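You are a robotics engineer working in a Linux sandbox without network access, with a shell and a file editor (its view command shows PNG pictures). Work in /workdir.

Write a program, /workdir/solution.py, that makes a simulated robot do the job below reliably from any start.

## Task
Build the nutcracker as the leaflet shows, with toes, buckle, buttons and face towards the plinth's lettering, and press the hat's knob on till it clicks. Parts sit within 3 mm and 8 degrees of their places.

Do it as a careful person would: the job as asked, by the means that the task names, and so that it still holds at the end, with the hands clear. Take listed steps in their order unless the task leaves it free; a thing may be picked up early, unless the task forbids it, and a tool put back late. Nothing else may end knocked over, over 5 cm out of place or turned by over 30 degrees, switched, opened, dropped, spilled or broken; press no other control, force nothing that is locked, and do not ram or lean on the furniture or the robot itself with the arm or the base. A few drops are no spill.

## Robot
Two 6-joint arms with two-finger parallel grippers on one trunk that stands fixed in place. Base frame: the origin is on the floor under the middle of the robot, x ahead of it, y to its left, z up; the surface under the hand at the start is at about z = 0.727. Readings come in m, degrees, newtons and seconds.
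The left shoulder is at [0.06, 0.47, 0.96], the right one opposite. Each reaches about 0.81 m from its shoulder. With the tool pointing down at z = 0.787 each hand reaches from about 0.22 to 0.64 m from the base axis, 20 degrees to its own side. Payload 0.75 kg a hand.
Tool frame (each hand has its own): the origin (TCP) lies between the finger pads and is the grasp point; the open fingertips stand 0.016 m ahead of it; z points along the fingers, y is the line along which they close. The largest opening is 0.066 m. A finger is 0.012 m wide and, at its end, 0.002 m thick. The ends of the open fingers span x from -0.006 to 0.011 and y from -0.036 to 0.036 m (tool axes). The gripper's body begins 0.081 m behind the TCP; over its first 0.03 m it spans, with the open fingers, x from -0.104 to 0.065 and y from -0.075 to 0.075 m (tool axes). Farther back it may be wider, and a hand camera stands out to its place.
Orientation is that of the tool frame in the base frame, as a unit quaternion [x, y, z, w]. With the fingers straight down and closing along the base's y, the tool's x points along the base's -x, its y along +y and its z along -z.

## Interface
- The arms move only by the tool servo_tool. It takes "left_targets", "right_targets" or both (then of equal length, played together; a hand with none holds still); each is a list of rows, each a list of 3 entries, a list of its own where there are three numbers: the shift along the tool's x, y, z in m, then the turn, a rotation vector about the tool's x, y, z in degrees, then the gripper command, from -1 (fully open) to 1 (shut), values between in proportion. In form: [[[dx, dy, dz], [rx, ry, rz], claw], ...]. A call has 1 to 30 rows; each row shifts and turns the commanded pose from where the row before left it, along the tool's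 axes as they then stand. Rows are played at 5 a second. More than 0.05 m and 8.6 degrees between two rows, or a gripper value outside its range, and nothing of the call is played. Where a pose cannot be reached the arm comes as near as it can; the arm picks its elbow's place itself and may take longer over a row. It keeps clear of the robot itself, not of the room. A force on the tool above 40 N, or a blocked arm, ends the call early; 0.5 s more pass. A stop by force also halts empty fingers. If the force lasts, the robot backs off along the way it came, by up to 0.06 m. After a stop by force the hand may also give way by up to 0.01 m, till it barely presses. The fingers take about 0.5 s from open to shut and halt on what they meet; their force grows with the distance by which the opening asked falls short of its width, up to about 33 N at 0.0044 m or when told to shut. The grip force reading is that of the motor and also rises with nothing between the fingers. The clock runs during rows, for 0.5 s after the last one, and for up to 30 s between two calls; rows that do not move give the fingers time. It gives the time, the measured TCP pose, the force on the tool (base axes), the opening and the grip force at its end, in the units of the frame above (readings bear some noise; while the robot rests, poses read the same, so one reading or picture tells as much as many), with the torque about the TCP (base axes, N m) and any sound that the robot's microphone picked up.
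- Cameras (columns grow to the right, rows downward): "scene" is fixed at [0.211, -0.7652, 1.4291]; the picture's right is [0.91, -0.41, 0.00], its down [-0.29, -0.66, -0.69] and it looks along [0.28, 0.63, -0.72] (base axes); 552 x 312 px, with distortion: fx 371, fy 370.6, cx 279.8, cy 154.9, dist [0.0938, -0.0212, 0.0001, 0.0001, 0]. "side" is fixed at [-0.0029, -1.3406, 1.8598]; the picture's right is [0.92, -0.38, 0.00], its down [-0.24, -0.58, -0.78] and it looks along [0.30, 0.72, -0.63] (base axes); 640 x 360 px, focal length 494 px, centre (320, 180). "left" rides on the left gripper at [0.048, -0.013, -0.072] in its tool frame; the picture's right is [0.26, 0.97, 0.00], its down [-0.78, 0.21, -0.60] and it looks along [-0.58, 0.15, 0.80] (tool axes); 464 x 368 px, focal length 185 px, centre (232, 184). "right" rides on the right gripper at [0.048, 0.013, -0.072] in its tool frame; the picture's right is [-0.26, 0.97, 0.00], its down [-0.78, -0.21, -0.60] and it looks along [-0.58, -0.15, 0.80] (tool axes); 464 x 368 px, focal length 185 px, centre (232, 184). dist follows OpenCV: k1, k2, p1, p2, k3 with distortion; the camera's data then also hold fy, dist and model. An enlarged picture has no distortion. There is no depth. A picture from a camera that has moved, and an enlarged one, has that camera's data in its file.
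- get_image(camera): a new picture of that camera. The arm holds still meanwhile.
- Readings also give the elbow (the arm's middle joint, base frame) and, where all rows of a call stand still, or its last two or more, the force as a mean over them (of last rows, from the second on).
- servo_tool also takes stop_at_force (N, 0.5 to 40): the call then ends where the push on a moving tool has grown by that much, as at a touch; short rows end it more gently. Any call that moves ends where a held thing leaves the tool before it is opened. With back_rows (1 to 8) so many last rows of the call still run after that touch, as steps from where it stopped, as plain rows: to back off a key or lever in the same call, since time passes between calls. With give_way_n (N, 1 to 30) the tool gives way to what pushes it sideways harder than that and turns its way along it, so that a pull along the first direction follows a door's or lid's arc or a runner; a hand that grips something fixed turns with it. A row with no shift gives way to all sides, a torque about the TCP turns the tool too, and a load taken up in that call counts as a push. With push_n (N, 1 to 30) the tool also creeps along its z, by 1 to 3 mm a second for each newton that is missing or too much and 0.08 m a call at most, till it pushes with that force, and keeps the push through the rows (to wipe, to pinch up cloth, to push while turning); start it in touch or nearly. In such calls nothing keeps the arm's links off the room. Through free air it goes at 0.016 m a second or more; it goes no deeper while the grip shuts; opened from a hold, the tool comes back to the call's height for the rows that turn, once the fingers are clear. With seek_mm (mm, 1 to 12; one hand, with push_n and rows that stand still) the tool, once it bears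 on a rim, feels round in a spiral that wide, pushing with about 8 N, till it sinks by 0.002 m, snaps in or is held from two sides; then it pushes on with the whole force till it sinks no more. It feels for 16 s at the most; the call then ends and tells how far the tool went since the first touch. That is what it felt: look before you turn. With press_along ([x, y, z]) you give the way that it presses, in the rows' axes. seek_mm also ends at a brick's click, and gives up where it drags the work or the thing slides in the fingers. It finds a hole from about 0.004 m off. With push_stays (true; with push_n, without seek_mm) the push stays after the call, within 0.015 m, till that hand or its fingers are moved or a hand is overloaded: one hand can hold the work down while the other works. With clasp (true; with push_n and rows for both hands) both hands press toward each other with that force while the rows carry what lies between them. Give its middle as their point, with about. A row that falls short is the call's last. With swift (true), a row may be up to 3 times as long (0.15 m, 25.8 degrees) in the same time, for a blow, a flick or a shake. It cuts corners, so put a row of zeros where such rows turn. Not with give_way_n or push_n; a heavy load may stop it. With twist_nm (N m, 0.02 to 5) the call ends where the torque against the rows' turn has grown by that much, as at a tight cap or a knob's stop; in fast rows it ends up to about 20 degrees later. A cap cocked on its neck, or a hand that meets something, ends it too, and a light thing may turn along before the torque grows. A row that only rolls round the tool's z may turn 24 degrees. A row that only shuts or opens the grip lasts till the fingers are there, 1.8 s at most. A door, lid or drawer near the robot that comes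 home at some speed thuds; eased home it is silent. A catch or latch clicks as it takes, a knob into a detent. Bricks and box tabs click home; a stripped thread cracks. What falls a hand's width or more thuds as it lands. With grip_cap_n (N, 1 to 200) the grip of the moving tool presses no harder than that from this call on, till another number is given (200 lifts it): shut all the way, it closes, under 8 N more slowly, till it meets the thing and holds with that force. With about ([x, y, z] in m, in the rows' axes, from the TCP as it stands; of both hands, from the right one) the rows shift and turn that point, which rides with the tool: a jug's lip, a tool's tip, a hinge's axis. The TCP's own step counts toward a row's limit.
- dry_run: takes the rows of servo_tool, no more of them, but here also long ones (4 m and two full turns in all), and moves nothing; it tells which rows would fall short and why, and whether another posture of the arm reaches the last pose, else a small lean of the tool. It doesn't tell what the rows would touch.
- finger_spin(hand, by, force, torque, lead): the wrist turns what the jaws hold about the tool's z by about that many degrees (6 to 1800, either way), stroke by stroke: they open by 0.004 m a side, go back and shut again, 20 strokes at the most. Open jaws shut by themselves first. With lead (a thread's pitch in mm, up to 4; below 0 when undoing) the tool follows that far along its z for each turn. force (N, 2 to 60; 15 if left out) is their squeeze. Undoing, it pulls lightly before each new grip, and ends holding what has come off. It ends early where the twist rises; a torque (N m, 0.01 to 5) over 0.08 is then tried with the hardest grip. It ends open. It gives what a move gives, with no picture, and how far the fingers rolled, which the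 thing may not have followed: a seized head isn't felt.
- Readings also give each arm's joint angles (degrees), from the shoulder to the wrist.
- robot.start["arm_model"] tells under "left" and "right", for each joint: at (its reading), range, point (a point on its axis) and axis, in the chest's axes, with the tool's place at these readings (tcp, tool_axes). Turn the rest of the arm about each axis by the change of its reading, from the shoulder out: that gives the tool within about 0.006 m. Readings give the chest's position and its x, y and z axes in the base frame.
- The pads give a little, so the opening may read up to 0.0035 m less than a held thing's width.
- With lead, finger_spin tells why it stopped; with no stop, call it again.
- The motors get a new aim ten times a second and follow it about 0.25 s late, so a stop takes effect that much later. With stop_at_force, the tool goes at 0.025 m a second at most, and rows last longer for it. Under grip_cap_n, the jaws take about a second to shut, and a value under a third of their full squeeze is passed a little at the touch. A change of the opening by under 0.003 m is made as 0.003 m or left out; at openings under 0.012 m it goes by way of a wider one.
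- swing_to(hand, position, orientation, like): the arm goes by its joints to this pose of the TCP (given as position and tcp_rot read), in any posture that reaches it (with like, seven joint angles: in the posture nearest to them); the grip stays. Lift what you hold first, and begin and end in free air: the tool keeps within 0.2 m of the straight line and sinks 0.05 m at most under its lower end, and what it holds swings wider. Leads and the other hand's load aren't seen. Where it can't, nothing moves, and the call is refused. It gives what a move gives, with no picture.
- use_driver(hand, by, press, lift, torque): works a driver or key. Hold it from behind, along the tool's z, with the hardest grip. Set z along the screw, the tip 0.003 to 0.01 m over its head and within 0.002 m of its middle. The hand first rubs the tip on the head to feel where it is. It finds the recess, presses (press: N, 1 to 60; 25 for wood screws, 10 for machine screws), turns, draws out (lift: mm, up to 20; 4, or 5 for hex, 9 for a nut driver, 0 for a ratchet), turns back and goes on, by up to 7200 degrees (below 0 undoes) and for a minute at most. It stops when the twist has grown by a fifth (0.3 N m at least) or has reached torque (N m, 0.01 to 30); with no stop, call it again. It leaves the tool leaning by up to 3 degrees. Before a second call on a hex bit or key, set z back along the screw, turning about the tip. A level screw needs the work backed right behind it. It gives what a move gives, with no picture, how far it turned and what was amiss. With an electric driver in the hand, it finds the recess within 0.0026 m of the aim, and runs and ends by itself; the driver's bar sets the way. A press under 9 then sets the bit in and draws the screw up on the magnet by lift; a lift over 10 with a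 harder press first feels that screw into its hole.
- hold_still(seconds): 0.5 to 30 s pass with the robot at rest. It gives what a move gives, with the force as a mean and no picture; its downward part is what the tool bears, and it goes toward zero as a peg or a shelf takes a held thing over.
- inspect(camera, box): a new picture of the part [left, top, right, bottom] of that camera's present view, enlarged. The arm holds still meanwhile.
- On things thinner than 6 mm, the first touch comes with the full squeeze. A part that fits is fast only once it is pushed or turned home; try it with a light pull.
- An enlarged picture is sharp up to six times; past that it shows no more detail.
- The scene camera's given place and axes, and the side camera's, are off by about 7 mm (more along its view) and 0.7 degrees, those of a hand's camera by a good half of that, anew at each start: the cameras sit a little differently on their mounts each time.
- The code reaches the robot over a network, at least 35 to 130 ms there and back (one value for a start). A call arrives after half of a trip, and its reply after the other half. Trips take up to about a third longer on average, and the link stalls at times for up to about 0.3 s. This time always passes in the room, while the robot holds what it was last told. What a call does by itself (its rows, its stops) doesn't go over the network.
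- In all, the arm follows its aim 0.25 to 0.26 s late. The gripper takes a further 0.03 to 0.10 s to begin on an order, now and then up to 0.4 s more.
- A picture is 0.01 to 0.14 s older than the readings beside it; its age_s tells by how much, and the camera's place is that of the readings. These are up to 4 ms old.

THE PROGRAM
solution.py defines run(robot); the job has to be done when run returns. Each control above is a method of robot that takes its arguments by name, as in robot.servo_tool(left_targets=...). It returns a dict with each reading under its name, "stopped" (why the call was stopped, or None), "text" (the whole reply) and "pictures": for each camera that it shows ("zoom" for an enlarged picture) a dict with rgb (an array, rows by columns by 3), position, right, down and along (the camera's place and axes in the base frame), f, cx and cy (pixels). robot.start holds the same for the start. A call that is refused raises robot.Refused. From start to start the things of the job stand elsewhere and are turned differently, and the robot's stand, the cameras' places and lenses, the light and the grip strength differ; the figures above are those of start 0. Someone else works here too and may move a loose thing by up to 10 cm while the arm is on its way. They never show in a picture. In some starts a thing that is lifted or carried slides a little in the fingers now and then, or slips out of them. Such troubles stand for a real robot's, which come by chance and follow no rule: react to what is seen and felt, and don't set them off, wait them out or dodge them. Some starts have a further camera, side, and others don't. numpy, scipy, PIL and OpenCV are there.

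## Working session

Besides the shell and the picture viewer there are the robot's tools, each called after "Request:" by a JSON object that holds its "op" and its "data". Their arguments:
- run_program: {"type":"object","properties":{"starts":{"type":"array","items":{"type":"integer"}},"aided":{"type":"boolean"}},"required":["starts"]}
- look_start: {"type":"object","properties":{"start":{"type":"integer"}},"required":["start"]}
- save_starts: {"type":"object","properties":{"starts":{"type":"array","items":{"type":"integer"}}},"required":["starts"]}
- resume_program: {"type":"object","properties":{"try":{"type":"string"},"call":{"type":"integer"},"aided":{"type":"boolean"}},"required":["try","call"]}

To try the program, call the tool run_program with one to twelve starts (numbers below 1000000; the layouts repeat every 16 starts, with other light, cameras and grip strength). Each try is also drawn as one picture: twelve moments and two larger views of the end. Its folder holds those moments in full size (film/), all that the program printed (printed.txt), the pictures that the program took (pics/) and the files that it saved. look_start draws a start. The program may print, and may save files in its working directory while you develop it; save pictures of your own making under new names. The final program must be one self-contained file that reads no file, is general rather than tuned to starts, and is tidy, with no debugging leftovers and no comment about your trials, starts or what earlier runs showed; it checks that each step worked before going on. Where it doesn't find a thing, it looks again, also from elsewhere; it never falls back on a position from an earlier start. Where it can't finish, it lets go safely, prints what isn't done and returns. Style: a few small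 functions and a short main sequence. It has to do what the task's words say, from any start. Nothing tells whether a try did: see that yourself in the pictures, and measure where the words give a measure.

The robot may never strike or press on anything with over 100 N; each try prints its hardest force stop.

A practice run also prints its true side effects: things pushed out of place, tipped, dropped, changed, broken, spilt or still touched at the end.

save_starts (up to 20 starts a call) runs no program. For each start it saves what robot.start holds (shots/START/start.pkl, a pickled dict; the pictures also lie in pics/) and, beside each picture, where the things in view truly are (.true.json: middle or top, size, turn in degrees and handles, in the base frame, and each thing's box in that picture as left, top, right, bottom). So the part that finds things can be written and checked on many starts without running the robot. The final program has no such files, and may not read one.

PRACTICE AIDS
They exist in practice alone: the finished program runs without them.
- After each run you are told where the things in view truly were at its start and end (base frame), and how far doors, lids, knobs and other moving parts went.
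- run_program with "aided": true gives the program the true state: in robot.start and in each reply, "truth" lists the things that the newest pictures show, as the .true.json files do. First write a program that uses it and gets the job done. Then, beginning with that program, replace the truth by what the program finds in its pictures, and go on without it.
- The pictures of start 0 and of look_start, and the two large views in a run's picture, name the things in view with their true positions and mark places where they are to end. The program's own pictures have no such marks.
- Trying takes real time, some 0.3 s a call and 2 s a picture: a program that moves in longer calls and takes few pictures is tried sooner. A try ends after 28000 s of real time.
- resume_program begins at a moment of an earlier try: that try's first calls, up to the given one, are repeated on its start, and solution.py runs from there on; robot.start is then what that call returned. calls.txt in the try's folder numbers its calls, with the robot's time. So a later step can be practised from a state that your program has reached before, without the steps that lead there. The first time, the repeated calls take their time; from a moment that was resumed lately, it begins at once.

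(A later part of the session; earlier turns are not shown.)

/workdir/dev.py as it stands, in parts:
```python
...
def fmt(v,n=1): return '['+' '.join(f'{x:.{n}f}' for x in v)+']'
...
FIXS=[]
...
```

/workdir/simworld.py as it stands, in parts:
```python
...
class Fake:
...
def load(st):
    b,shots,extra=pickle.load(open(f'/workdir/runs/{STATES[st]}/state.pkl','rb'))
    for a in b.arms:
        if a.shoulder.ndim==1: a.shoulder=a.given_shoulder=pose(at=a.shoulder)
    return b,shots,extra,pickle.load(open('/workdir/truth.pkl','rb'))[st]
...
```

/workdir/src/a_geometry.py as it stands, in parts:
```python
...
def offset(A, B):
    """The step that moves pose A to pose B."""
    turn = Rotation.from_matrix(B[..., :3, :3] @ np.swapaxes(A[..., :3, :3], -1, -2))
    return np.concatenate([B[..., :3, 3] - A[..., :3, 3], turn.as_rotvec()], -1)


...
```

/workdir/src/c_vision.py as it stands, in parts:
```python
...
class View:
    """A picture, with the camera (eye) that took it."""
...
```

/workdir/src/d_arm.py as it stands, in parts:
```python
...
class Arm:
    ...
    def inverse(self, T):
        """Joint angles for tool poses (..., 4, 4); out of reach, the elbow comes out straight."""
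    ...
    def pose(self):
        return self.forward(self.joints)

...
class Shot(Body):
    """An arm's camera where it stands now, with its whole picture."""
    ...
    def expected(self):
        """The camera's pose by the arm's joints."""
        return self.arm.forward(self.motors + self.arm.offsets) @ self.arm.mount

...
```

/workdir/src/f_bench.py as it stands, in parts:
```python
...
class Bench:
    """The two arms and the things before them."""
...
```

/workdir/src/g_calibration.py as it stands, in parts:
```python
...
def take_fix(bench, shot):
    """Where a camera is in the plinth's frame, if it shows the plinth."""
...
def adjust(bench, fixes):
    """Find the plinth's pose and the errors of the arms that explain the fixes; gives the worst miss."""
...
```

Request:
{"op": "run_program", "data": {"starts": [34,35,37,38,40,42,45,46,47,23], "aided": true}}

```text
start 34: the program crashed; ended at 831 s after 317 calls; force stops 0; side effects: none; picture: runs/020_start34/film.png
truly, at the start (base frame, m): green plinth middle [0.492, 0.085, 0.795], turned -1.0 degrees; black boot middle [0.425, 0.37, 0.754], turned -121.0 degrees; white leg middle [0.485, 0.276, 0.753], turned -97.0 degrees; black boot middle [0.284, 0.11, 0.732], turned -100.0 degrees; white leg middle [0.358, 0.208, 0.753], turned -107.0 degrees; belted coat skirt middle [0.634, 0.454, 0.746], turned 21.0 degrees; red chest middle [0.572, -0.097, 0.766], turned 108.0 degrees; red arm middle [0.29, -0.224, 0.76], turned 25.0 degrees; red arm middle [0.522, -0.254, 0.76], turned 115.0 degrees; painted head middle [0.471, -0.084, 0.759], turned 15.0 degrees; tall black hat middle [0.302, -0.017, 0.757], turned 160.0 degrees; blue drum middle [0.563, 0.47, 0.739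], turned 161.0 degrees; gold hat knob middle [0.359, -0.068, 0.741], turned 174.0 degrees; grey project board middle [0.467, 0.127, 0.727], turned -97.0 degrees
truly, at the end (base frame, m): green plinth middle [0.492, 0.085, 0.795], turned -1.0 degrees; black boot middle [0.425, 0.37, 0.754], turned -121.0 degrees; white leg middle [0.485, 0.276, 0.753], turned -97.0 degrees; black boot middle [0.284, 0.11, 0.732], turned -100.0 degrees; white leg middle [0.358, 0.208, 0.753], turned -107.0 degrees; belted coat skirt middle [0.634, 0.454, 0.746], turned 21.0 degrees; red chest middle [0.572, -0.097, 0.766], turned 108.0 degrees; red arm middle [0.29, -0.224, 0.76], turned 25.0 degrees; red arm middle [0.522, -0.254, 0.76], turned 115.0 degrees; painted head middle [0.471, -0.084, 0.759], turned 15.0 degrees; tall black hat middle [0.302, -0.017, 0.757], turned 160.0 degrees; blue drum middle [0.563, 0.47, 0.739], turned 161.0 degrees; gold hat knob middle [0.359, -0.068, 0.741], turned 174.0 degrees; grey project board middle [0.467, 0.127, 0.727], turned -97.0 degrees
dropfix 3
dropfix 2
dropfix 15
dropfix 8
dropfix 5
dropfix 3
dropfix 3
dropfix 3
dropfix 2
dropfix 18
dropfix 9
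dropfix 6
dropfix 3
dropfix 3
Traceback (most recent call last):
  File "/workdir/exp1.py", line 9, in run
    b=Bench(robot); calibrate(b); shots=[]
                    ~~~~~~~~~^^^
  File "/workdir/src/g_calibration.py", line 97, in calibrate
    raise Trouble('the plinth was not seen well enough')
dev.Trouble: the plinth was not seen well enough

start 35: the program ran to its end; ended at 436 s after 205 calls; force stops 0; side effects: none; picture: runs/020_start35/film.png
truly, at the start (base frame, m): green plinth middle [0.425, 0.022, 0.798], turned -162.0 degrees; black boot middle [0.614, 0.256, 0.735], turned 126.0 degrees; white leg middle [0.39, 0.142, 0.756], turned -145.0 degrees; black boot middle [0.378, 0.203, 0.757], turned 15.0 degrees; white leg middle [0.554, 0.314, 0.756], turned 86.0 degrees; belted coat skirt middle [0.498, 0.207, 0.753], turned 163.0 degrees; red chest middle [0.58, -0.095, 0.769], turned 110.0 degrees; red arm middle [0.331, -0.343, 0.763], turned -7.0 degrees; red arm middle [0.454, -0.361, 0.763], turned -171.0 degrees; painted head middle [0.482, -0.194, 0.762], turned -143.0 degrees; tall black hat middle [0.415, -0.12, 0.76], turned 146.0 degrees; blue drum middle [0.321, 0.274, 0.754], turned -108.0 degrees; gold hat knob middle [0.307, -0.079, 0.744], turned 87.0 degrees; grey project board middle [0.437, 0.004, 0.73], turned -86.0 degrees; nutcracker leaflet middle [0.744, -0.091, 0.856], turned -84.0 degrees
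truly, at the end (base frame, m): green plinth middle [0.425, 0.022, 0.798], turned -162.0 degrees; black boot middle [0.614, 0.256, 0.735], turned 126.0 degrees; white leg middle [0.39, 0.142, 0.756], turned -145.0 degrees; black boot middle [0.378, 0.203, 0.757], turned 15.0 degrees; white leg middle [0.554, 0.314, 0.756], turned 86.0 degrees; belted coat skirt middle [0.498, 0.207, 0.753], turned 163.0 degrees; red chest middle [0.58, -0.095, 0.769], turned 110.0 degrees; red arm middle [0.331, -0.343, 0.763], turned -7.0 degrees; red arm middle [0.454, -0.361, 0.763], turned -171.0 degrees; painted head middle [0.482, -0.194, 0.762], turned -143.0 degrees; tall black hat middle [0.415, -0.12, 0.76], turned 146.0 degrees; blue drum middle [0.321, 0.274, 0.754], turned -108.0 degrees; gold hat knob middle [0.307, -0.079, 0.744], turned 87.0 degrees
calibrated 5.0 22 of 23 sup [0.36 0.86] [-0.2 -0.1 0.1 -1.2 -1.8 -0.5][-0.6 0.3 -0.4 -0.1 0.1 0.1] [-0.5 0.1 -0.4 3.2 -3.9 1.4][0.6 -0.3 0.4 0.2 0.1 -0.2] t 339.1
cpu 22.395218583

start 37: the program ran to its end; ended at 365 s after 176 calls; force stops 0; side effects: none; picture: runs/020_start37/film.png
truly, at the start (base frame, m): green plinth middle [0.471, -0.029, 0.802], turned -122.0 degrees; black boot middle [0.589, 0.09, 0.76], turned -115.0 degrees; white leg middle [0.513, 0.114, 0.76], turned -36.0 degrees; black boot middle [0.408, 0.124, 0.76], turned -178.0 degrees; white leg middle [0.481, 0.321, 0.738], turned -126.0 degrees; belted coat skirt middle [0.692, 0.092, 0.757], turned 11.0 degrees; red chest middle [0.437, -0.191, 0.773], turned -122.0 degrees; red arm middle [0.26, -0.345, 0.766], turned -152.0 degrees; red arm middle [0.391, -0.39, 0.766], turned 71.0 degrees; painted head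 middle [0.573, -0.252, 0.746], turned 62.0 degrees; tall black hat middle [0.284, -0.103, 0.764], turned -167.0 degrees; blue drum middle [0.662, 0.28, 0.744], turned -36.0 degrees; gold hat knob middle [0.361, -0.025, 0.747], turned 43.0 degrees; grey project board middle [0.471, -0.029, 0.733], turned -122.0 degrees; nutcracker leaflet middle [0.733, -0.276, 0.86], turned -109.0 degrees
truly, at the end (base frame, m): green plinth middle [0.471, -0.029, 0.802], turned -122.0 degrees; black boot middle [0.589, 0.09, 0.76], turned -115.0 degrees; white leg middle [0.513, 0.114, 0.76], turned -36.0 degrees; black boot middle [0.408, 0.124, 0.76], turned -178.0 degrees; white leg middle [0.481, 0.321, 0.738], turned -126.0 degrees; belted coat skirt middle [0.692, 0.092, 0.757], turned 11.0 degrees; red chest middle [0.437, -0.191, 0.773], turned -122.0 degrees; red arm middle [0.26, -0.345, 0.766], turned -152.0 degrees; red arm middle [0.391, -0.39, 0.766], turned 71.0 degrees; painted head middle [0.573, -0.252, 0.746], turned 62.0 degrees; tall black hat middle [0.284, -0.103, 0.764], turned -167.0 degrees; blue drum middle [0.662, 0.28, 0.744], turned -36.0 degrees; gold hat knob middle [0.361, -0.025, 0.747], turned 43.0 degrees
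calibrated 2.3 20 of 20 sup [0.76 0.84] [-0.1 -0.1 0.5 1.1 0.7 0.6][0.9 -0.9 -0.1 0.1 -0.2 0.0] [0.3 -0.0 0.6 -2.6 1.0 1.5][-0.9 0.9 0.1 -0.0 -0.2 0.1] t 264.1
cpu 16.867355438

start 38: the program ran to its end; ended at 433 s after 203 calls; force stops 0; side effects: none; picture: runs/020_start38/film.png
truly, at the start (base frame, m): green plinth middle [0.433, -0.021, 0.797], turned -93.0 degrees; black boot middle [0.345, -0.159, 0.756], turned 76.0 degrees; white leg middle [0.441, 0.129, 0.755], turned -93.0 degrees; black boot middle [0.626, 0.167, 0.734], turned 80.0 degrees; white leg middle [0.332, 0.213, 0.755], turned -145.0 degrees; belted coat skirt middle [0.526, 0.161, 0.752], turned -103.0 degrees; red chest middle [0.533, -0.195, 0.768], turned -102.0 degrees; red arm middle [0.299, -0.353, 0.762], turned 119.0 degrees; red arm middle [0.344, -0.402, 0.762], turned 24.0 degrees; painted head middle [0.291, 0.021, 0.761], turned -18.0 degrees; tall black hat middle [0.309, -0.089, 0.759], turned 121.0 degrees; blue drum middle [0.566, 0.293, 0.753], turned 98.0 degrees; gold hat knob middle [0.48, -0.198, 0.743], turned -51.0 degrees; grey project board middle [0.433, -0.021, 0.729], turned -93.0 degrees
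truly, at the end (base frame, m): green plinth middle [0.433, -0.021, 0.797], turned -93.0 degrees; black boot middle [0.345, -0.159, 0.756], turned 76.0 degrees; white leg middle [0.441, 0.129, 0.755], turned -93.0 degrees; black boot middle [0.626, 0.167, 0.734], turned 80.0 degrees; white leg middle [0.332, 0.213, 0.755], turned -145.0 degrees; belted coat skirt middle [0.526, 0.161, 0.752], turned -103.0 degrees; red chest middle [0.533, -0.195, 0.768], turned -102.0 degrees; red arm middle [0.299, -0.353, 0.762], turned 119.0 degrees; red arm middle [0.344, -0.402, 0.762], turned 24.0 degrees; painted head middle [0.291, 0.021, 0.761], turned -18.0 degrees; tall black hat middle [0.309, -0.089, 0.759], turned 121.0 degrees; blue drum middle [0.566, 0.293, 0.753], turned 98.0 degrees; gold hat knob middle [0.48, -0.198, 0.743], turned -51.0 degrees
dropfix 3
dropfix 2
calibrated 7.1 18 of 21 sup [0.44 0.85] [-0.0 -0.0 0.2 1.9 -2.4 6.7][-0.1 -0.4 -0.5 -0.1 -0.1 0.0] [-0.1 0.0 0.4 -2.1 0.5 0.7][0.1 0.4 0.5 -0.2 -0.1 -0.0] t 341.1
cpu 20.982468574

start 40: the program crashed; ended at 838 s after 305 calls; force stops 0; side effects: none; picture: runs/020_start40/film.png
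truly, at the start (base frame, m): green plinth middle [0.335, 0.188, 0.797], turned 27.0 degrees; black boot middle [0.29, 0.384, 0.755], turned -115.0 degrees; white leg middle [0.32, 0.3, 0.754], turned -31.0 degrees; black boot middle [0.432, 0.356, 0.755], turned -142.0 degrees; white leg middle [0.176, 0.406, 0.754], turned 2.0 degrees; belted coat skirt middle [0.393, 0.419, 0.752], turned 21.0 degrees; red chest middle [0.533, 0.025, 0.768], turned 29.0 degrees; red arm middle [0.604, -0.128, 0.761], turned -21.0 degrees; red arm middle [0.524, -0.138, 0.761], turned -33.0 degrees; painted head middle [0.323, -0.036, 0.76], turned 139.0 degrees; tall black hat middle [0.517, 0.26, 0.759], turned -93.0 degrees; blue drum middle [0.324, 0.476, 0.752], turned 36.0 degrees; gold hat knob middle [0.55, 0.108, 0.742], turned 176.0 degrees; grey project board middle [0.379, 0.202, 0.728], turned -77.0 degrees
truly, at the end (base frame, m): green plinth middle [0.374, 0.134, 0.797], turned 28.0 degrees; black boot middle [0.296, 0.385, 0.755], turned -115.0 degrees; white leg middle [0.325, 0.301, 0.754], turned -32.0 degrees; black boot middle [0.438, 0.356, 0.755], turned -142.0 degrees; belted coat skirt middle [0.4, 0.42, 0.752], turned 20.0 degrees; red chest middle [0.536, 0.025, 0.768], turned 28.0 degrees; red arm middle [0.604, -0.128, 0.761], turned -21.0 degrees; red arm middle [0.524, -0.138, 0.761], turned -33.0 degrees; painted head middle [0.326, -0.035, 0.76], turned 138.0 degrees; tall black hat middle [0.522, 0.259, 0.759], turned -94.0 degrees; blue drum middle [0.331, 0.477, 0.752], turned 36.0 degrees; gold hat knob middle [0.554, 0.108, 0.742], turned 176.0 degrees; grey project board middle [0.384, 0.203, 0.728], turned -78.0 degrees
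dropfix 6
dropfix 3
dropfix 3
dropfix 3
dropfix 2
dropfix 3
dropfix 2
dropfix 2
dropfix 4
dropfix 12
dropfix 6
dropfix 3
dropfix 2
dropfix 2
Traceback (most recent call last):
  File "/workdir/exp1.py", line 9, in run
    b=Bench(robot); calibrate(b); shots=[]
                    ~~~~~~~~~^^^
  File "/workdir/src/g_calibration.py", line 97, in calibrate
    raise Trouble('the plinth was not seen well enough')
dev.Trouble: the plinth was not seen well enough

start 42: the program ran to its end; ended at 350 s after 171 calls; force stops 0; side effects: none; picture: runs/020_start42/film.png
truly, at the start (base frame, m): green plinth middle [0.511, -0.048, 0.812], turned -38.0 degrees; black boot middle [0.353, -0.055, 0.771], turned -8.0 degrees; white leg middle [0.485, 0.097, 0.77], turned 111.0 degrees; black boot middle [0.299, 0.238, 0.771], turned -120.0 degrees; white leg middle [0.344, -0.141, 0.77], turned 113.0 degrees; belted coat skirt middle [0.564, 0.139, 0.767], turned -58.0 degrees; red chest middle [0.592, -0.218, 0.783], turned -82.0 degrees; red arm middle [0.572, -0.395, 0.777], turned 72.0 degrees; red arm middle [0.461, -0.331, 0.781], turned -82.0 degrees; painted head middle [0.47, -0.237, 0.776], turned 111.0 degrees; tall black hat middle [0.383, -0.282, 0.774], turned 45.0 degrees; blue drum middle [0.412, 0.215, 0.768], turned -73.0 degrees; gold hat knob middle [0.543, -0.19, 0.758], turned 77.0 degrees; grey project board middle [0.478, -0.041, 0.744], turned -82.0 degrees
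truly, at the end (base frame, m): green plinth middle [0.511, -0.048, 0.812], turned -38.0 degrees; black boot middle [0.353, -0.055, 0.771], turned -8.0 degrees; white leg middle [0.485, 0.097, 0.77], turned 111.0 degrees; black boot middle [0.299, 0.238, 0.771], turned -120.0 degrees; white leg middle [0.344, -0.141, 0.77], turned 113.0 degrees; belted coat skirt middle [0.564, 0.139, 0.767], turned -58.0 degrees; red chest middle [0.592, -0.218, 0.783], turned -82.0 degrees; red arm middle [0.572, -0.395, 0.777], turned 72.0 degrees; red arm middle [0.461, -0.331, 0.781], turned -82.0 degrees; painted head middle [0.47, -0.237, 0.776], turned 111.0 degrees; tall black hat middle [0.383, -0.282, 0.774], turned 45.0 degrees; blue drum middle [0.412, 0.215, 0.768], turned -73.0 degrees; gold hat knob middle [0.543, -0.19, 0.758], turned 77.0 degrees
calibrated 2.7 20 of 20 sup [0.73 0.83] [-0.4 -0.1 -0.4 2.2 2.4 -4.9][0.6 1.3 -0.4 -0.1 0.2 0.1] [-0.1 0.5 -0.1 0.1 2.3 -1.5][-0.6 -1.3 0.4 0.1 -0.4 -0.0] t 251.0
cpu 18.032757109

start 45: the program ran to its end; ended at 453 s after 205 calls; force stops 0; side effects: none; picture: runs/020_start45/film.png
truly, at the start (base frame, m): green plinth middle [0.446, 0.041, 0.806], turned -168.0 degrees; black boot middle [0.583, 0.083, 0.764], turned 136.0 degrees; white leg middle [0.483, 0.151, 0.763], turned -83.0 degrees; black boot middle [0.462, 0.232, 0.764], turned -63.0 degrees; white leg middle [0.299, 0.172, 0.742], turned -87.0 degrees; belted coat skirt middle [0.642, -0.004, 0.761], turned 5.0 degrees; red chest middle [0.625, -0.204, 0.777], turned -94.0 degrees; red arm middle [0.637, -0.371, 0.77], turned 139.0 degrees; red arm middle [0.485, -0.287, 0.774], turned -83.0 degrees; painted head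 middle [0.501, -0.095, 0.769], turned 92.0 degrees; tall black hat middle [0.414, -0.226, 0.768], turned -172.0 degrees; blue drum middle [0.569, 0.327, 0.761], turned -132.0 degrees; gold hat knob middle [0.547, -0.192, 0.751], turned -148.0 degrees; grey project board middle [0.502, 0.003, 0.737], turned -83.0 degrees
truly, at the end (base frame, m): green plinth middle [0.446, 0.041, 0.806], turned -168.0 degrees; black boot middle [0.583, 0.083, 0.764], turned 136.0 degrees; white leg middle [0.483, 0.151, 0.763], turned -83.0 degrees; black boot middle [0.462, 0.232, 0.764], turned -63.0 degrees; white leg middle [0.299, 0.172, 0.742], turned -87.0 degrees; belted coat skirt middle [0.642, -0.004, 0.761], turned 5.0 degrees; red chest middle [0.625, -0.204, 0.777], turned -94.0 degrees; red arm middle [0.637, -0.371, 0.77], turned 139.0 degrees; red arm middle [0.485, -0.287, 0.774], turned -83.0 degrees; painted head middle [0.501, -0.095, 0.769], turned 92.0 degrees; tall black hat middle [0.414, -0.226, 0.768], turned -172.0 degrees; blue drum middle [0.569, 0.327, 0.761], turned -132.0 degrees; gold hat knob middle [0.547, -0.192, 0.751], turned -148.0 degrees
calibrated 6.3 20 of 20 sup [0.77 0.84] [-0.7 -0.0 -0.4 4.4 -0.8 -2.5][-0.4 4.0 2.1 -0.1 0.3 0.2] [-1.2 -0.4 -0.7 3.5 2.4 -0.5][0.4 -4.0 -2.1 0.3 0.4 -0.3] t 355.6
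cpu 19.032298686

start 46: the program ran to its end; ended at 374 s after 178 calls; force stops 0; side effects: none; picture: runs/020_start46/film.png
truly, at the start (base frame, m): green plinth middle [0.444, 0.111, 0.805], turned 83.0 degrees; black boot middle [0.394, 0.321, 0.763], turned -150.0 degrees; white leg middle [0.391, 0.251, 0.762], turned 38.0 degrees; black boot middle [0.279, 0.094, 0.763], turned -60.0 degrees; white leg middle [0.21, 0.297, 0.741], turned -93.0 degrees; belted coat skirt middle [0.471, 0.314, 0.76], turned 17.0 degrees; red chest middle [0.491, -0.1, 0.776], turned -7.0 degrees; red arm middle [0.485, -0.279, 0.769], turned -35.0 degrees; red arm middle [0.584, -0.244, 0.769], turned -140.0 degrees; painted head middle [0.63, 0.069, 0.75], turned 104.0 degrees; tall black hat middle [0.329, -0.051, 0.767], turned 84.0 degrees; blue drum middle [0.364, 0.449, 0.746], turned 7.0 degrees; gold hat knob middle [0.38, -0.045, 0.75], turned -27.0 degrees; grey project board middle [0.413, 0.089, 0.736], turned -83.0 degrees
truly, at the end (base frame, m): green plinth middle [0.444, 0.111, 0.805], turned 83.0 degrees; black boot middle [0.394, 0.321, 0.763], turned -150.0 degrees; white leg middle [0.391, 0.251, 0.762], turned 38.0 degrees; black boot middle [0.279, 0.094, 0.763], turned -60.0 degrees; white leg middle [0.21, 0.297, 0.741], turned -93.0 degrees; belted coat skirt middle [0.471, 0.314, 0.76], turned 17.0 degrees; red chest middle [0.491, -0.1, 0.776], turned -7.0 degrees; red arm middle [0.485, -0.279, 0.769], turned -35.0 degrees; red arm middle [0.584, -0.244, 0.769], turned -140.0 degrees; painted head middle [0.63, 0.069, 0.75], turned 104.0 degrees; tall black hat middle [0.329, -0.051, 0.767], turned 84.0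 degrees; blue drum middle [0.364, 0.449, 0.746], turned 7.0 degrees; gold hat knob middle [0.38, -0.045, 0.75], turned -27.0 degrees
calibrated 6.1 20 of 20 sup [0.79 0.85] [1.3 0.1 0.1 -4.3 -1.6 -1.1][-0.9 -2.2 -0.0 0.2 -0.1 -0.3] [0.4 -0.1 0.0 -2.7 0.2 -0.3][0.9 2.2 0.0 -0.2 0.0 0.1] t 279.2
cpu 18.347194748

start 47: the program ran to its end; ended at 456 s after 213 calls; force stops 0; side effects: none; picture: runs/020_start47/film.png
truly, at the start (base frame, m): green plinth middle [0.448, 0.098, 0.811], turned 113.0 degrees; black boot middle [0.294, 0.168, 0.747], turned -74.0 degrees; white leg middle [0.464, 0.247, 0.768], turned -33.0 degrees; black boot middle [0.36, 0.269, 0.769], turned -16.0 degrees; white leg middle [0.295, 0.078, 0.747], turned 91.0 degrees; belted coat skirt middle [0.631, 0.07, 0.762], turned -95.0 degrees; red chest middle [0.547, -0.104, 0.782], turned -94.0 degrees; red arm middle [0.528, -0.294, 0.775], turned -152.0 degrees; red arm middle [0.402, -0.275, 0.775], turned 96.0 degrees; painted head middle [0.476, -0.117, 0.774], turned -148.0 degrees; tall black hat middle [0.338, -0.046, 0.773], turned -172.0 degrees; blue drum middle [0.592, 0.397, 0.766], turned 49.0 degrees; gold hat knob middle [0.494, -0.039, 0.756], turned -6.0 degrees; grey project board middle [0.472, 0.092, 0.742], turned -94.0 degrees
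truly, at the end (base frame, m): green plinth middle [0.448, 0.098, 0.811], turned 113.0 degrees; black boot middle [0.294, 0.168, 0.747], turned -74.0 degrees; white leg middle [0.464, 0.247, 0.768], turned -33.0 degrees; black boot middle [0.36, 0.269, 0.769], turned -16.0 degrees; white leg middle [0.295, 0.078, 0.747], turned 91.0 degrees; belted coat skirt middle [0.631, 0.07, 0.762], turned -95.0 degrees; red chest middle [0.547, -0.104, 0.782], turned -94.0 degrees; red arm middle [0.528, -0.294, 0.775], turned -152.0 degrees; red arm middle [0.402, -0.275, 0.775], turned 96.0 degrees; painted head middle [0.476, -0.117, 0.774], turned -148.0 degrees; tall black hat middle [0.338, -0.046, 0.773], turned -172.0 degrees; blue drum middle [0.592, 0.397, 0.766], turned 49.0 degrees; gold hat knob middle [0.494, -0.039, 0.756], turned -6.0 degrees
dropfix 2
calibrated 2.4 23 of 25 sup [0.40 0.80] [0.7 0.0 -0.1 -2.4 1.1 -4.8][-0.2 -1.8 -0.5 0.2 -0.0 -0.2] [0.5 -0.4 0.4 -2.6 1.3 0.4][0.2 1.8 0.5 -0.3 0.2 0.2] t 364.3
cpu 22.455418603

start 23: the program ran to its end; ended at 575 s after 255 calls; force stops 0; side effects: none; picture: runs/020_start23/film.png
truly, at the start (base frame, m): green plinth middle [0.417, 0.037, 0.806], turned 14.0 degrees; black boot middle [0.39, 0.28, 0.764], turned -77.0 degrees; white leg middle [0.475, 0.173, 0.763], turned -103.0 degrees; black boot middle [0.641, 0.254, 0.764], turned -119.0 degrees; white leg middle [0.563, 0.157, 0.763], turned -30.0 degrees; belted coat skirt middle [0.552, 0.219, 0.761], turned -173.0 degrees; red chest middle [0.508, -0.15, 0.777], turned -37.0 degrees; red arm middle [0.319, -0.349, 0.77], turned 117.0 degrees; red arm middle [0.516, -0.35, 0.77], turned 32.0 degrees; painted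 head middle [0.379, 0.182, 0.769], turned 177.0 degrees; tall black hat middle [0.268, -0.157, 0.768], turned 25.0 degrees; blue drum middle [0.577, 0.357, 0.749], turned -31.0 degrees; gold hat knob middle [0.311, -0.08, 0.751], turned 135.0 degrees; grey project board middle [0.44, 0.026, 0.737], turned -103.0 degrees
truly, at the end (base frame, m): green plinth middle [0.469, -0.041, 0.806], turned 14.0 degrees; black boot middle [0.39, 0.28, 0.764], turned -77.0 degrees; white leg middle [0.475, 0.173, 0.763], turned -103.0 degrees; black boot middle [0.641, 0.254, 0.764], turned -119.0 degrees; white leg middle [0.563, 0.157, 0.763], turned -30.0 degrees; belted coat skirt middle [0.552, 0.219, 0.761], turned -173.0 degrees; red chest middle [0.508, -0.15, 0.777], turned -37.0 degrees; red arm middle [0.319, -0.349, 0.77], turned 117.0 degrees; red arm middle [0.516, -0.35, 0.77], turned 32.0 degrees; painted head middle [0.379, 0.182, 0.769], turned 177.0 degrees; tall black hat middle [0.268, -0.157, 0.768], turned 25.0 degrees; blue drum middle [0.577, 0.357, 0.749], turned -31.0 degrees; gold hat knob middle [0.31, -0.081, 0.751], turned -137.0 degrees
dropfix 10
dropfix 5
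dropfix 6
calibrated 2.4 18 of 28 sup [0.66 0.82] [-0.1 -0.1 -0.3 -1.2 2.0 0.7][-0.2 0.2 0.4 0.2 0.4 0.0] [-0.1 -0.3 -0.3 1.6 0.3 -1.8][0.2 -0.2 -0.4 0.0 0.4 -0.1] t 480.7
cpu 30.694195303
```

```bash
cd /workdir && cat >> simworld.py <<'E'
import json
def pic(f):
    d=json.load(open(f[:-4]+'.json')); d['rgb']=cv2.imread(f)[...,::-1].copy(); return d
E
cat > tmp/c7.py <<'E'
from simworld import *
run=sys.argv[1]; r=Fake(0); b=Bench(r); F=sorted(glob.glob(f'runs/{run}/pics/*.png')); fixes=[];ims=[]
for f,g in zip(F,F[1:]):
    side=f.split('_')[-1][:-4]
    if side in('left','right') and 'zoom' in g and '/000' not in f:
        a=b.arms[side=='right']; r.get_image=lambda camera:dict(pictures={side:pic(f)}); r.inspect=lambda camera,box:dict(pictures=dict(zoom=pic(g)))
        s=Shot(a); x=take_fix(b,s)
        if x:
            s.views=[View(pic(g),s)]; fixes.append(x); T=s.expected@inv(x.eye); s.name=f[-14:]
            if len(fixes)==1: adjust(b,fixes)
            print(s.name,round(FIXS[-1],2),fmt(T[:3,3]*1000,0),fmt(np.degrees(Rotation.from_matrix(T[:3,:3]).as_rotvec())),fmt(np.degrees(s.motors),0))
pickle.dump([(x.shot.arm.side,x.shot.motors,x.eye,x.weight,x.shot.name) for x in fixes],open(f'tmp/fx{run}.pkl','wb'))
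print(adjust(b,fixes),adjust(b,fixes))
for x in fixes:
    e=offset(x.shot.expected,b.plinth.pose@x.eye); r=np.abs(x.weight@e).max(); a=x.shot.arm
    if r>3: print(x.shot.name,round(r),fmt(np.degrees(a.inverse(b.plinth.pose@x.eye@inv(a.mount))-a.offsets-x.shot.motors)))
E
./py tmp/c7.py 020_start34
```

```text
s/005_left.png 0.84 [489 69 738] [-3.4 2.1 -0.2] [4 -21 126 17 35 153]
s/010_left.png 0.64 [499 63 742] [2.9 -5.3 -1.2] [-5 15 80 13 116 -4]
s/014_left.png 0.85 [485 82 734] [-1.4 2.1 -2.1] [20 10 81 -12 98 -78]
s/018_left.png 0.82 [503 101 730] [0.9 0.6 -1.5] [55 25 65 -17 61 -141]
s/021_left.png 0.86 [499 102 723] [1.2 0.8 -0.8] [45 -11 120 -31 41 -131]
/029_right.png 0.9 [496 80 724] [-1.5 -2.1 -0.3] [4 -20 126 17 35 154]
/037_right.png 0.9 [497 80 724] [-1.3 -2.4 0.1] [20 9 80 -15 98 -81]
/041_right.png 0.84 [501 96 738] [0.0 -2.6 0.3] [56 25 65 -22 58 -140]
/044_right.png 0.83 [486 98 740] [-0.1 -2.2 1.3] [46 -11 121 -37 38 -130]
s/058_left.png 0.77 [500 102 731] [0.4 2.1 -1.9] [61 53 35 -27 98 142]
/070_right.png 0.88 [489 102 738] [0.2 -1.3 1.3] [78 54 48 -52 70 156]
/076_right.png 0.79 [497 84 726] [-1.2 -2.2 -1.4] [34 37 80 62 44 151]
s/089_left.png 0.82 [516 90 745] [-0.8 -2.2 0.4] [2 18 123 93 60 112]
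/102_right.png 0.83 [472 97 726] [-1.4 0.2 1.6] [72 19 117 -104 31 138]
s/119_left.png 0.83 [517 110 734] [1.5 -0.2 0.0] [60 2 139 -101 31 134]
s/136_left.png 0.85 [498 89 728] [-0.1 -0.1 -1.2] [3 -21 127 20 36 152]
s/140_left.png 0.69 [500 74 751] [-0.2 -5.8 -1.5] [-6 15 80 14 117 -6]
s/144_left.png 0.86 [485 81 735] [-1.6 2.0 -2.1] [19 10 82 -10 100 -81]
s/147_left.png 0.71 [502 102 730] [0.5 0.9 -1.6] [55 24 65 -20 63 -147]
s/150_left.png 0.85 [501 103 724] [1.2 0.6 -0.7] [46 -6 120 -32 36 -136]
/157_right.png 0.9 [496 80 724] [-1.5 -2.2 -0.3] [5 -20 125 15 35 155]
/164_right.png 0.89 [496 80 724] [-1.3 -2.4 0.2] [20 10 79 -15 99 -82]
/167_right.png 0.84 [500 96 738] [0.0 -2.6 0.4] [56 25 65 -22 58 -141]
/171_right.png 0.83 [486 99 740] [-0.1 -2.1 1.3] [47 -10 120 -37 38 -129]
s/179_left.png 0.79 [505 107 731] [1.5 2.6 -1.0] [76 58 39 -46 103 102]
/190_right.png 0.84 [482 102 735] [-0.1 -0.8 1.7] [70 32 88 -59 35 161]
/193_right.png 0.8 [500 90 730] [-0.3 -2.1 -1.4] [37 46 42 32 73 129]
/196_right.png 0.78 [486 79 721] [-2.7 -1.1 -0.4] [38 17 118 100 28 -30]
s/209_left.png 0.75 [510 94 735] [-0.1 -1.2 -0.3] [34 5 129 111 14 72]
/215_right.png 0.81 [492 99 740] [-0.2 -1.9 0.9] [82 57 44 -61 80 -2]
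/221_right.png 0.78 [497 89 737] [-0.5 -2.5 -0.4] [50 21 100 35 13 137]
/226_right.png 0.69 [479 98 733] [-0.6 -0.9 1.8] [63 23 102 -84 20 -24]
s/232_left.png 0.83 [507 111 728] [1.4 0.7 -0.8] [64 16 105 -48 49 164]
/245_right.png 0.81 [503 89 729] [-0.4 -2.5 -1.8] [34 51 34 33 75 -158]
/249_right.png 0.79 [493 82 722] [-1.7 -1.9 -0.8] [28 38 77 58 60 21]
s/255_left.png 0.85 [498 90 728] [-0.1 -0.1 -1.3] [3 -20 126 20 36 152]
s/259_left.png 0.68 [500 76 751] [-0.1 -5.7 -1.4] [-6 15 81 14 117 -6]
s/262_left.png 0.85 [485 81 735] [-1.6 2.1 -2.1] [19 11 81 -11 100 -81]
s/266_left.png 0.74 [503 102 730] [0.8 0.8 -1.5] [55 24 64 -20 63 -147]
s/269_left.png 0.86 [499 103 723] [1.2 0.8 -0.7] [45 -9 119 -31 41 -131]
/275_right.png 0.9 [496 80 724] [-1.5 -2.1 -0.3] [5 -20 125 16 35 154]
/282_right.png 0.9 [496 80 723] [-1.4 -2.4 0.2] [20 10 80 -16 99 -81]
/285_right.png 0.83 [501 96 738] [0.0 -2.6 0.3] [56 25 65 -22 58 -140]
/288_right.png 0.84 [486 99 739] [-0.1 -2.1 1.3] [46 -9 120 -37 38 -129]
s/293_left.png 0.85 [511 113 730] [1.8 0.4 -0.4] [70 15 114 -64 49 161]
s/299_left.png 0.82 [517 95 740] [-0.8 -1.9 -0.1] [15 4 139 108 43 -16]
s/304_left.png 0.76 [504 109 731] [1.5 2.5 -0.7] [72 57 47 -49 97 133]
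/310_right.png 0.86 [498 87 726] [-0.8 -2.0 -1.5] [31 48 55 50 65 148]
/319_right.png 0.76 [488 79 723] [-2.7 -1.2 -0.5] [44 24 109 104 18 -32]
s/324_left.png 0.8 [506 86 745] [-2.0 -1.3 -1.1] [14 41 66 51 80 152]
s/328_left.png 0.77 [502 92 733] [-0.3 -0.2 -1.3] [30 8 103 27 42 162]
s/347_left.png 0.8 [508 111 728] [2.5 1.0 0.4] [75 26 98 -64 68 -53]
s/350_left.png 0.78 [503 87 739] [-1.3 1.0 -2.5] [30 46 35 17 97 -51]
s/353_left.png 0.83 [513 87 745] [-1.3 -1.3 -0.9] [11 24 102 66 56 -129]
33.917604310511486 33.91760415203935
s/010_left.png 34 [-6.8 11.4 -10.4 1.4 6.5 -7.7]
s/140_left.png 17 [-2.6 10.3 -11.7 1.7 8.0 -1.6]
s/259_left.png 17 [-2.5 10.2 -11.3 1.7 7.7 -1.8]
s/350_left.png 3 [-0.1 -0.4 0.8 -0.1 -0.5 -0.4]
```

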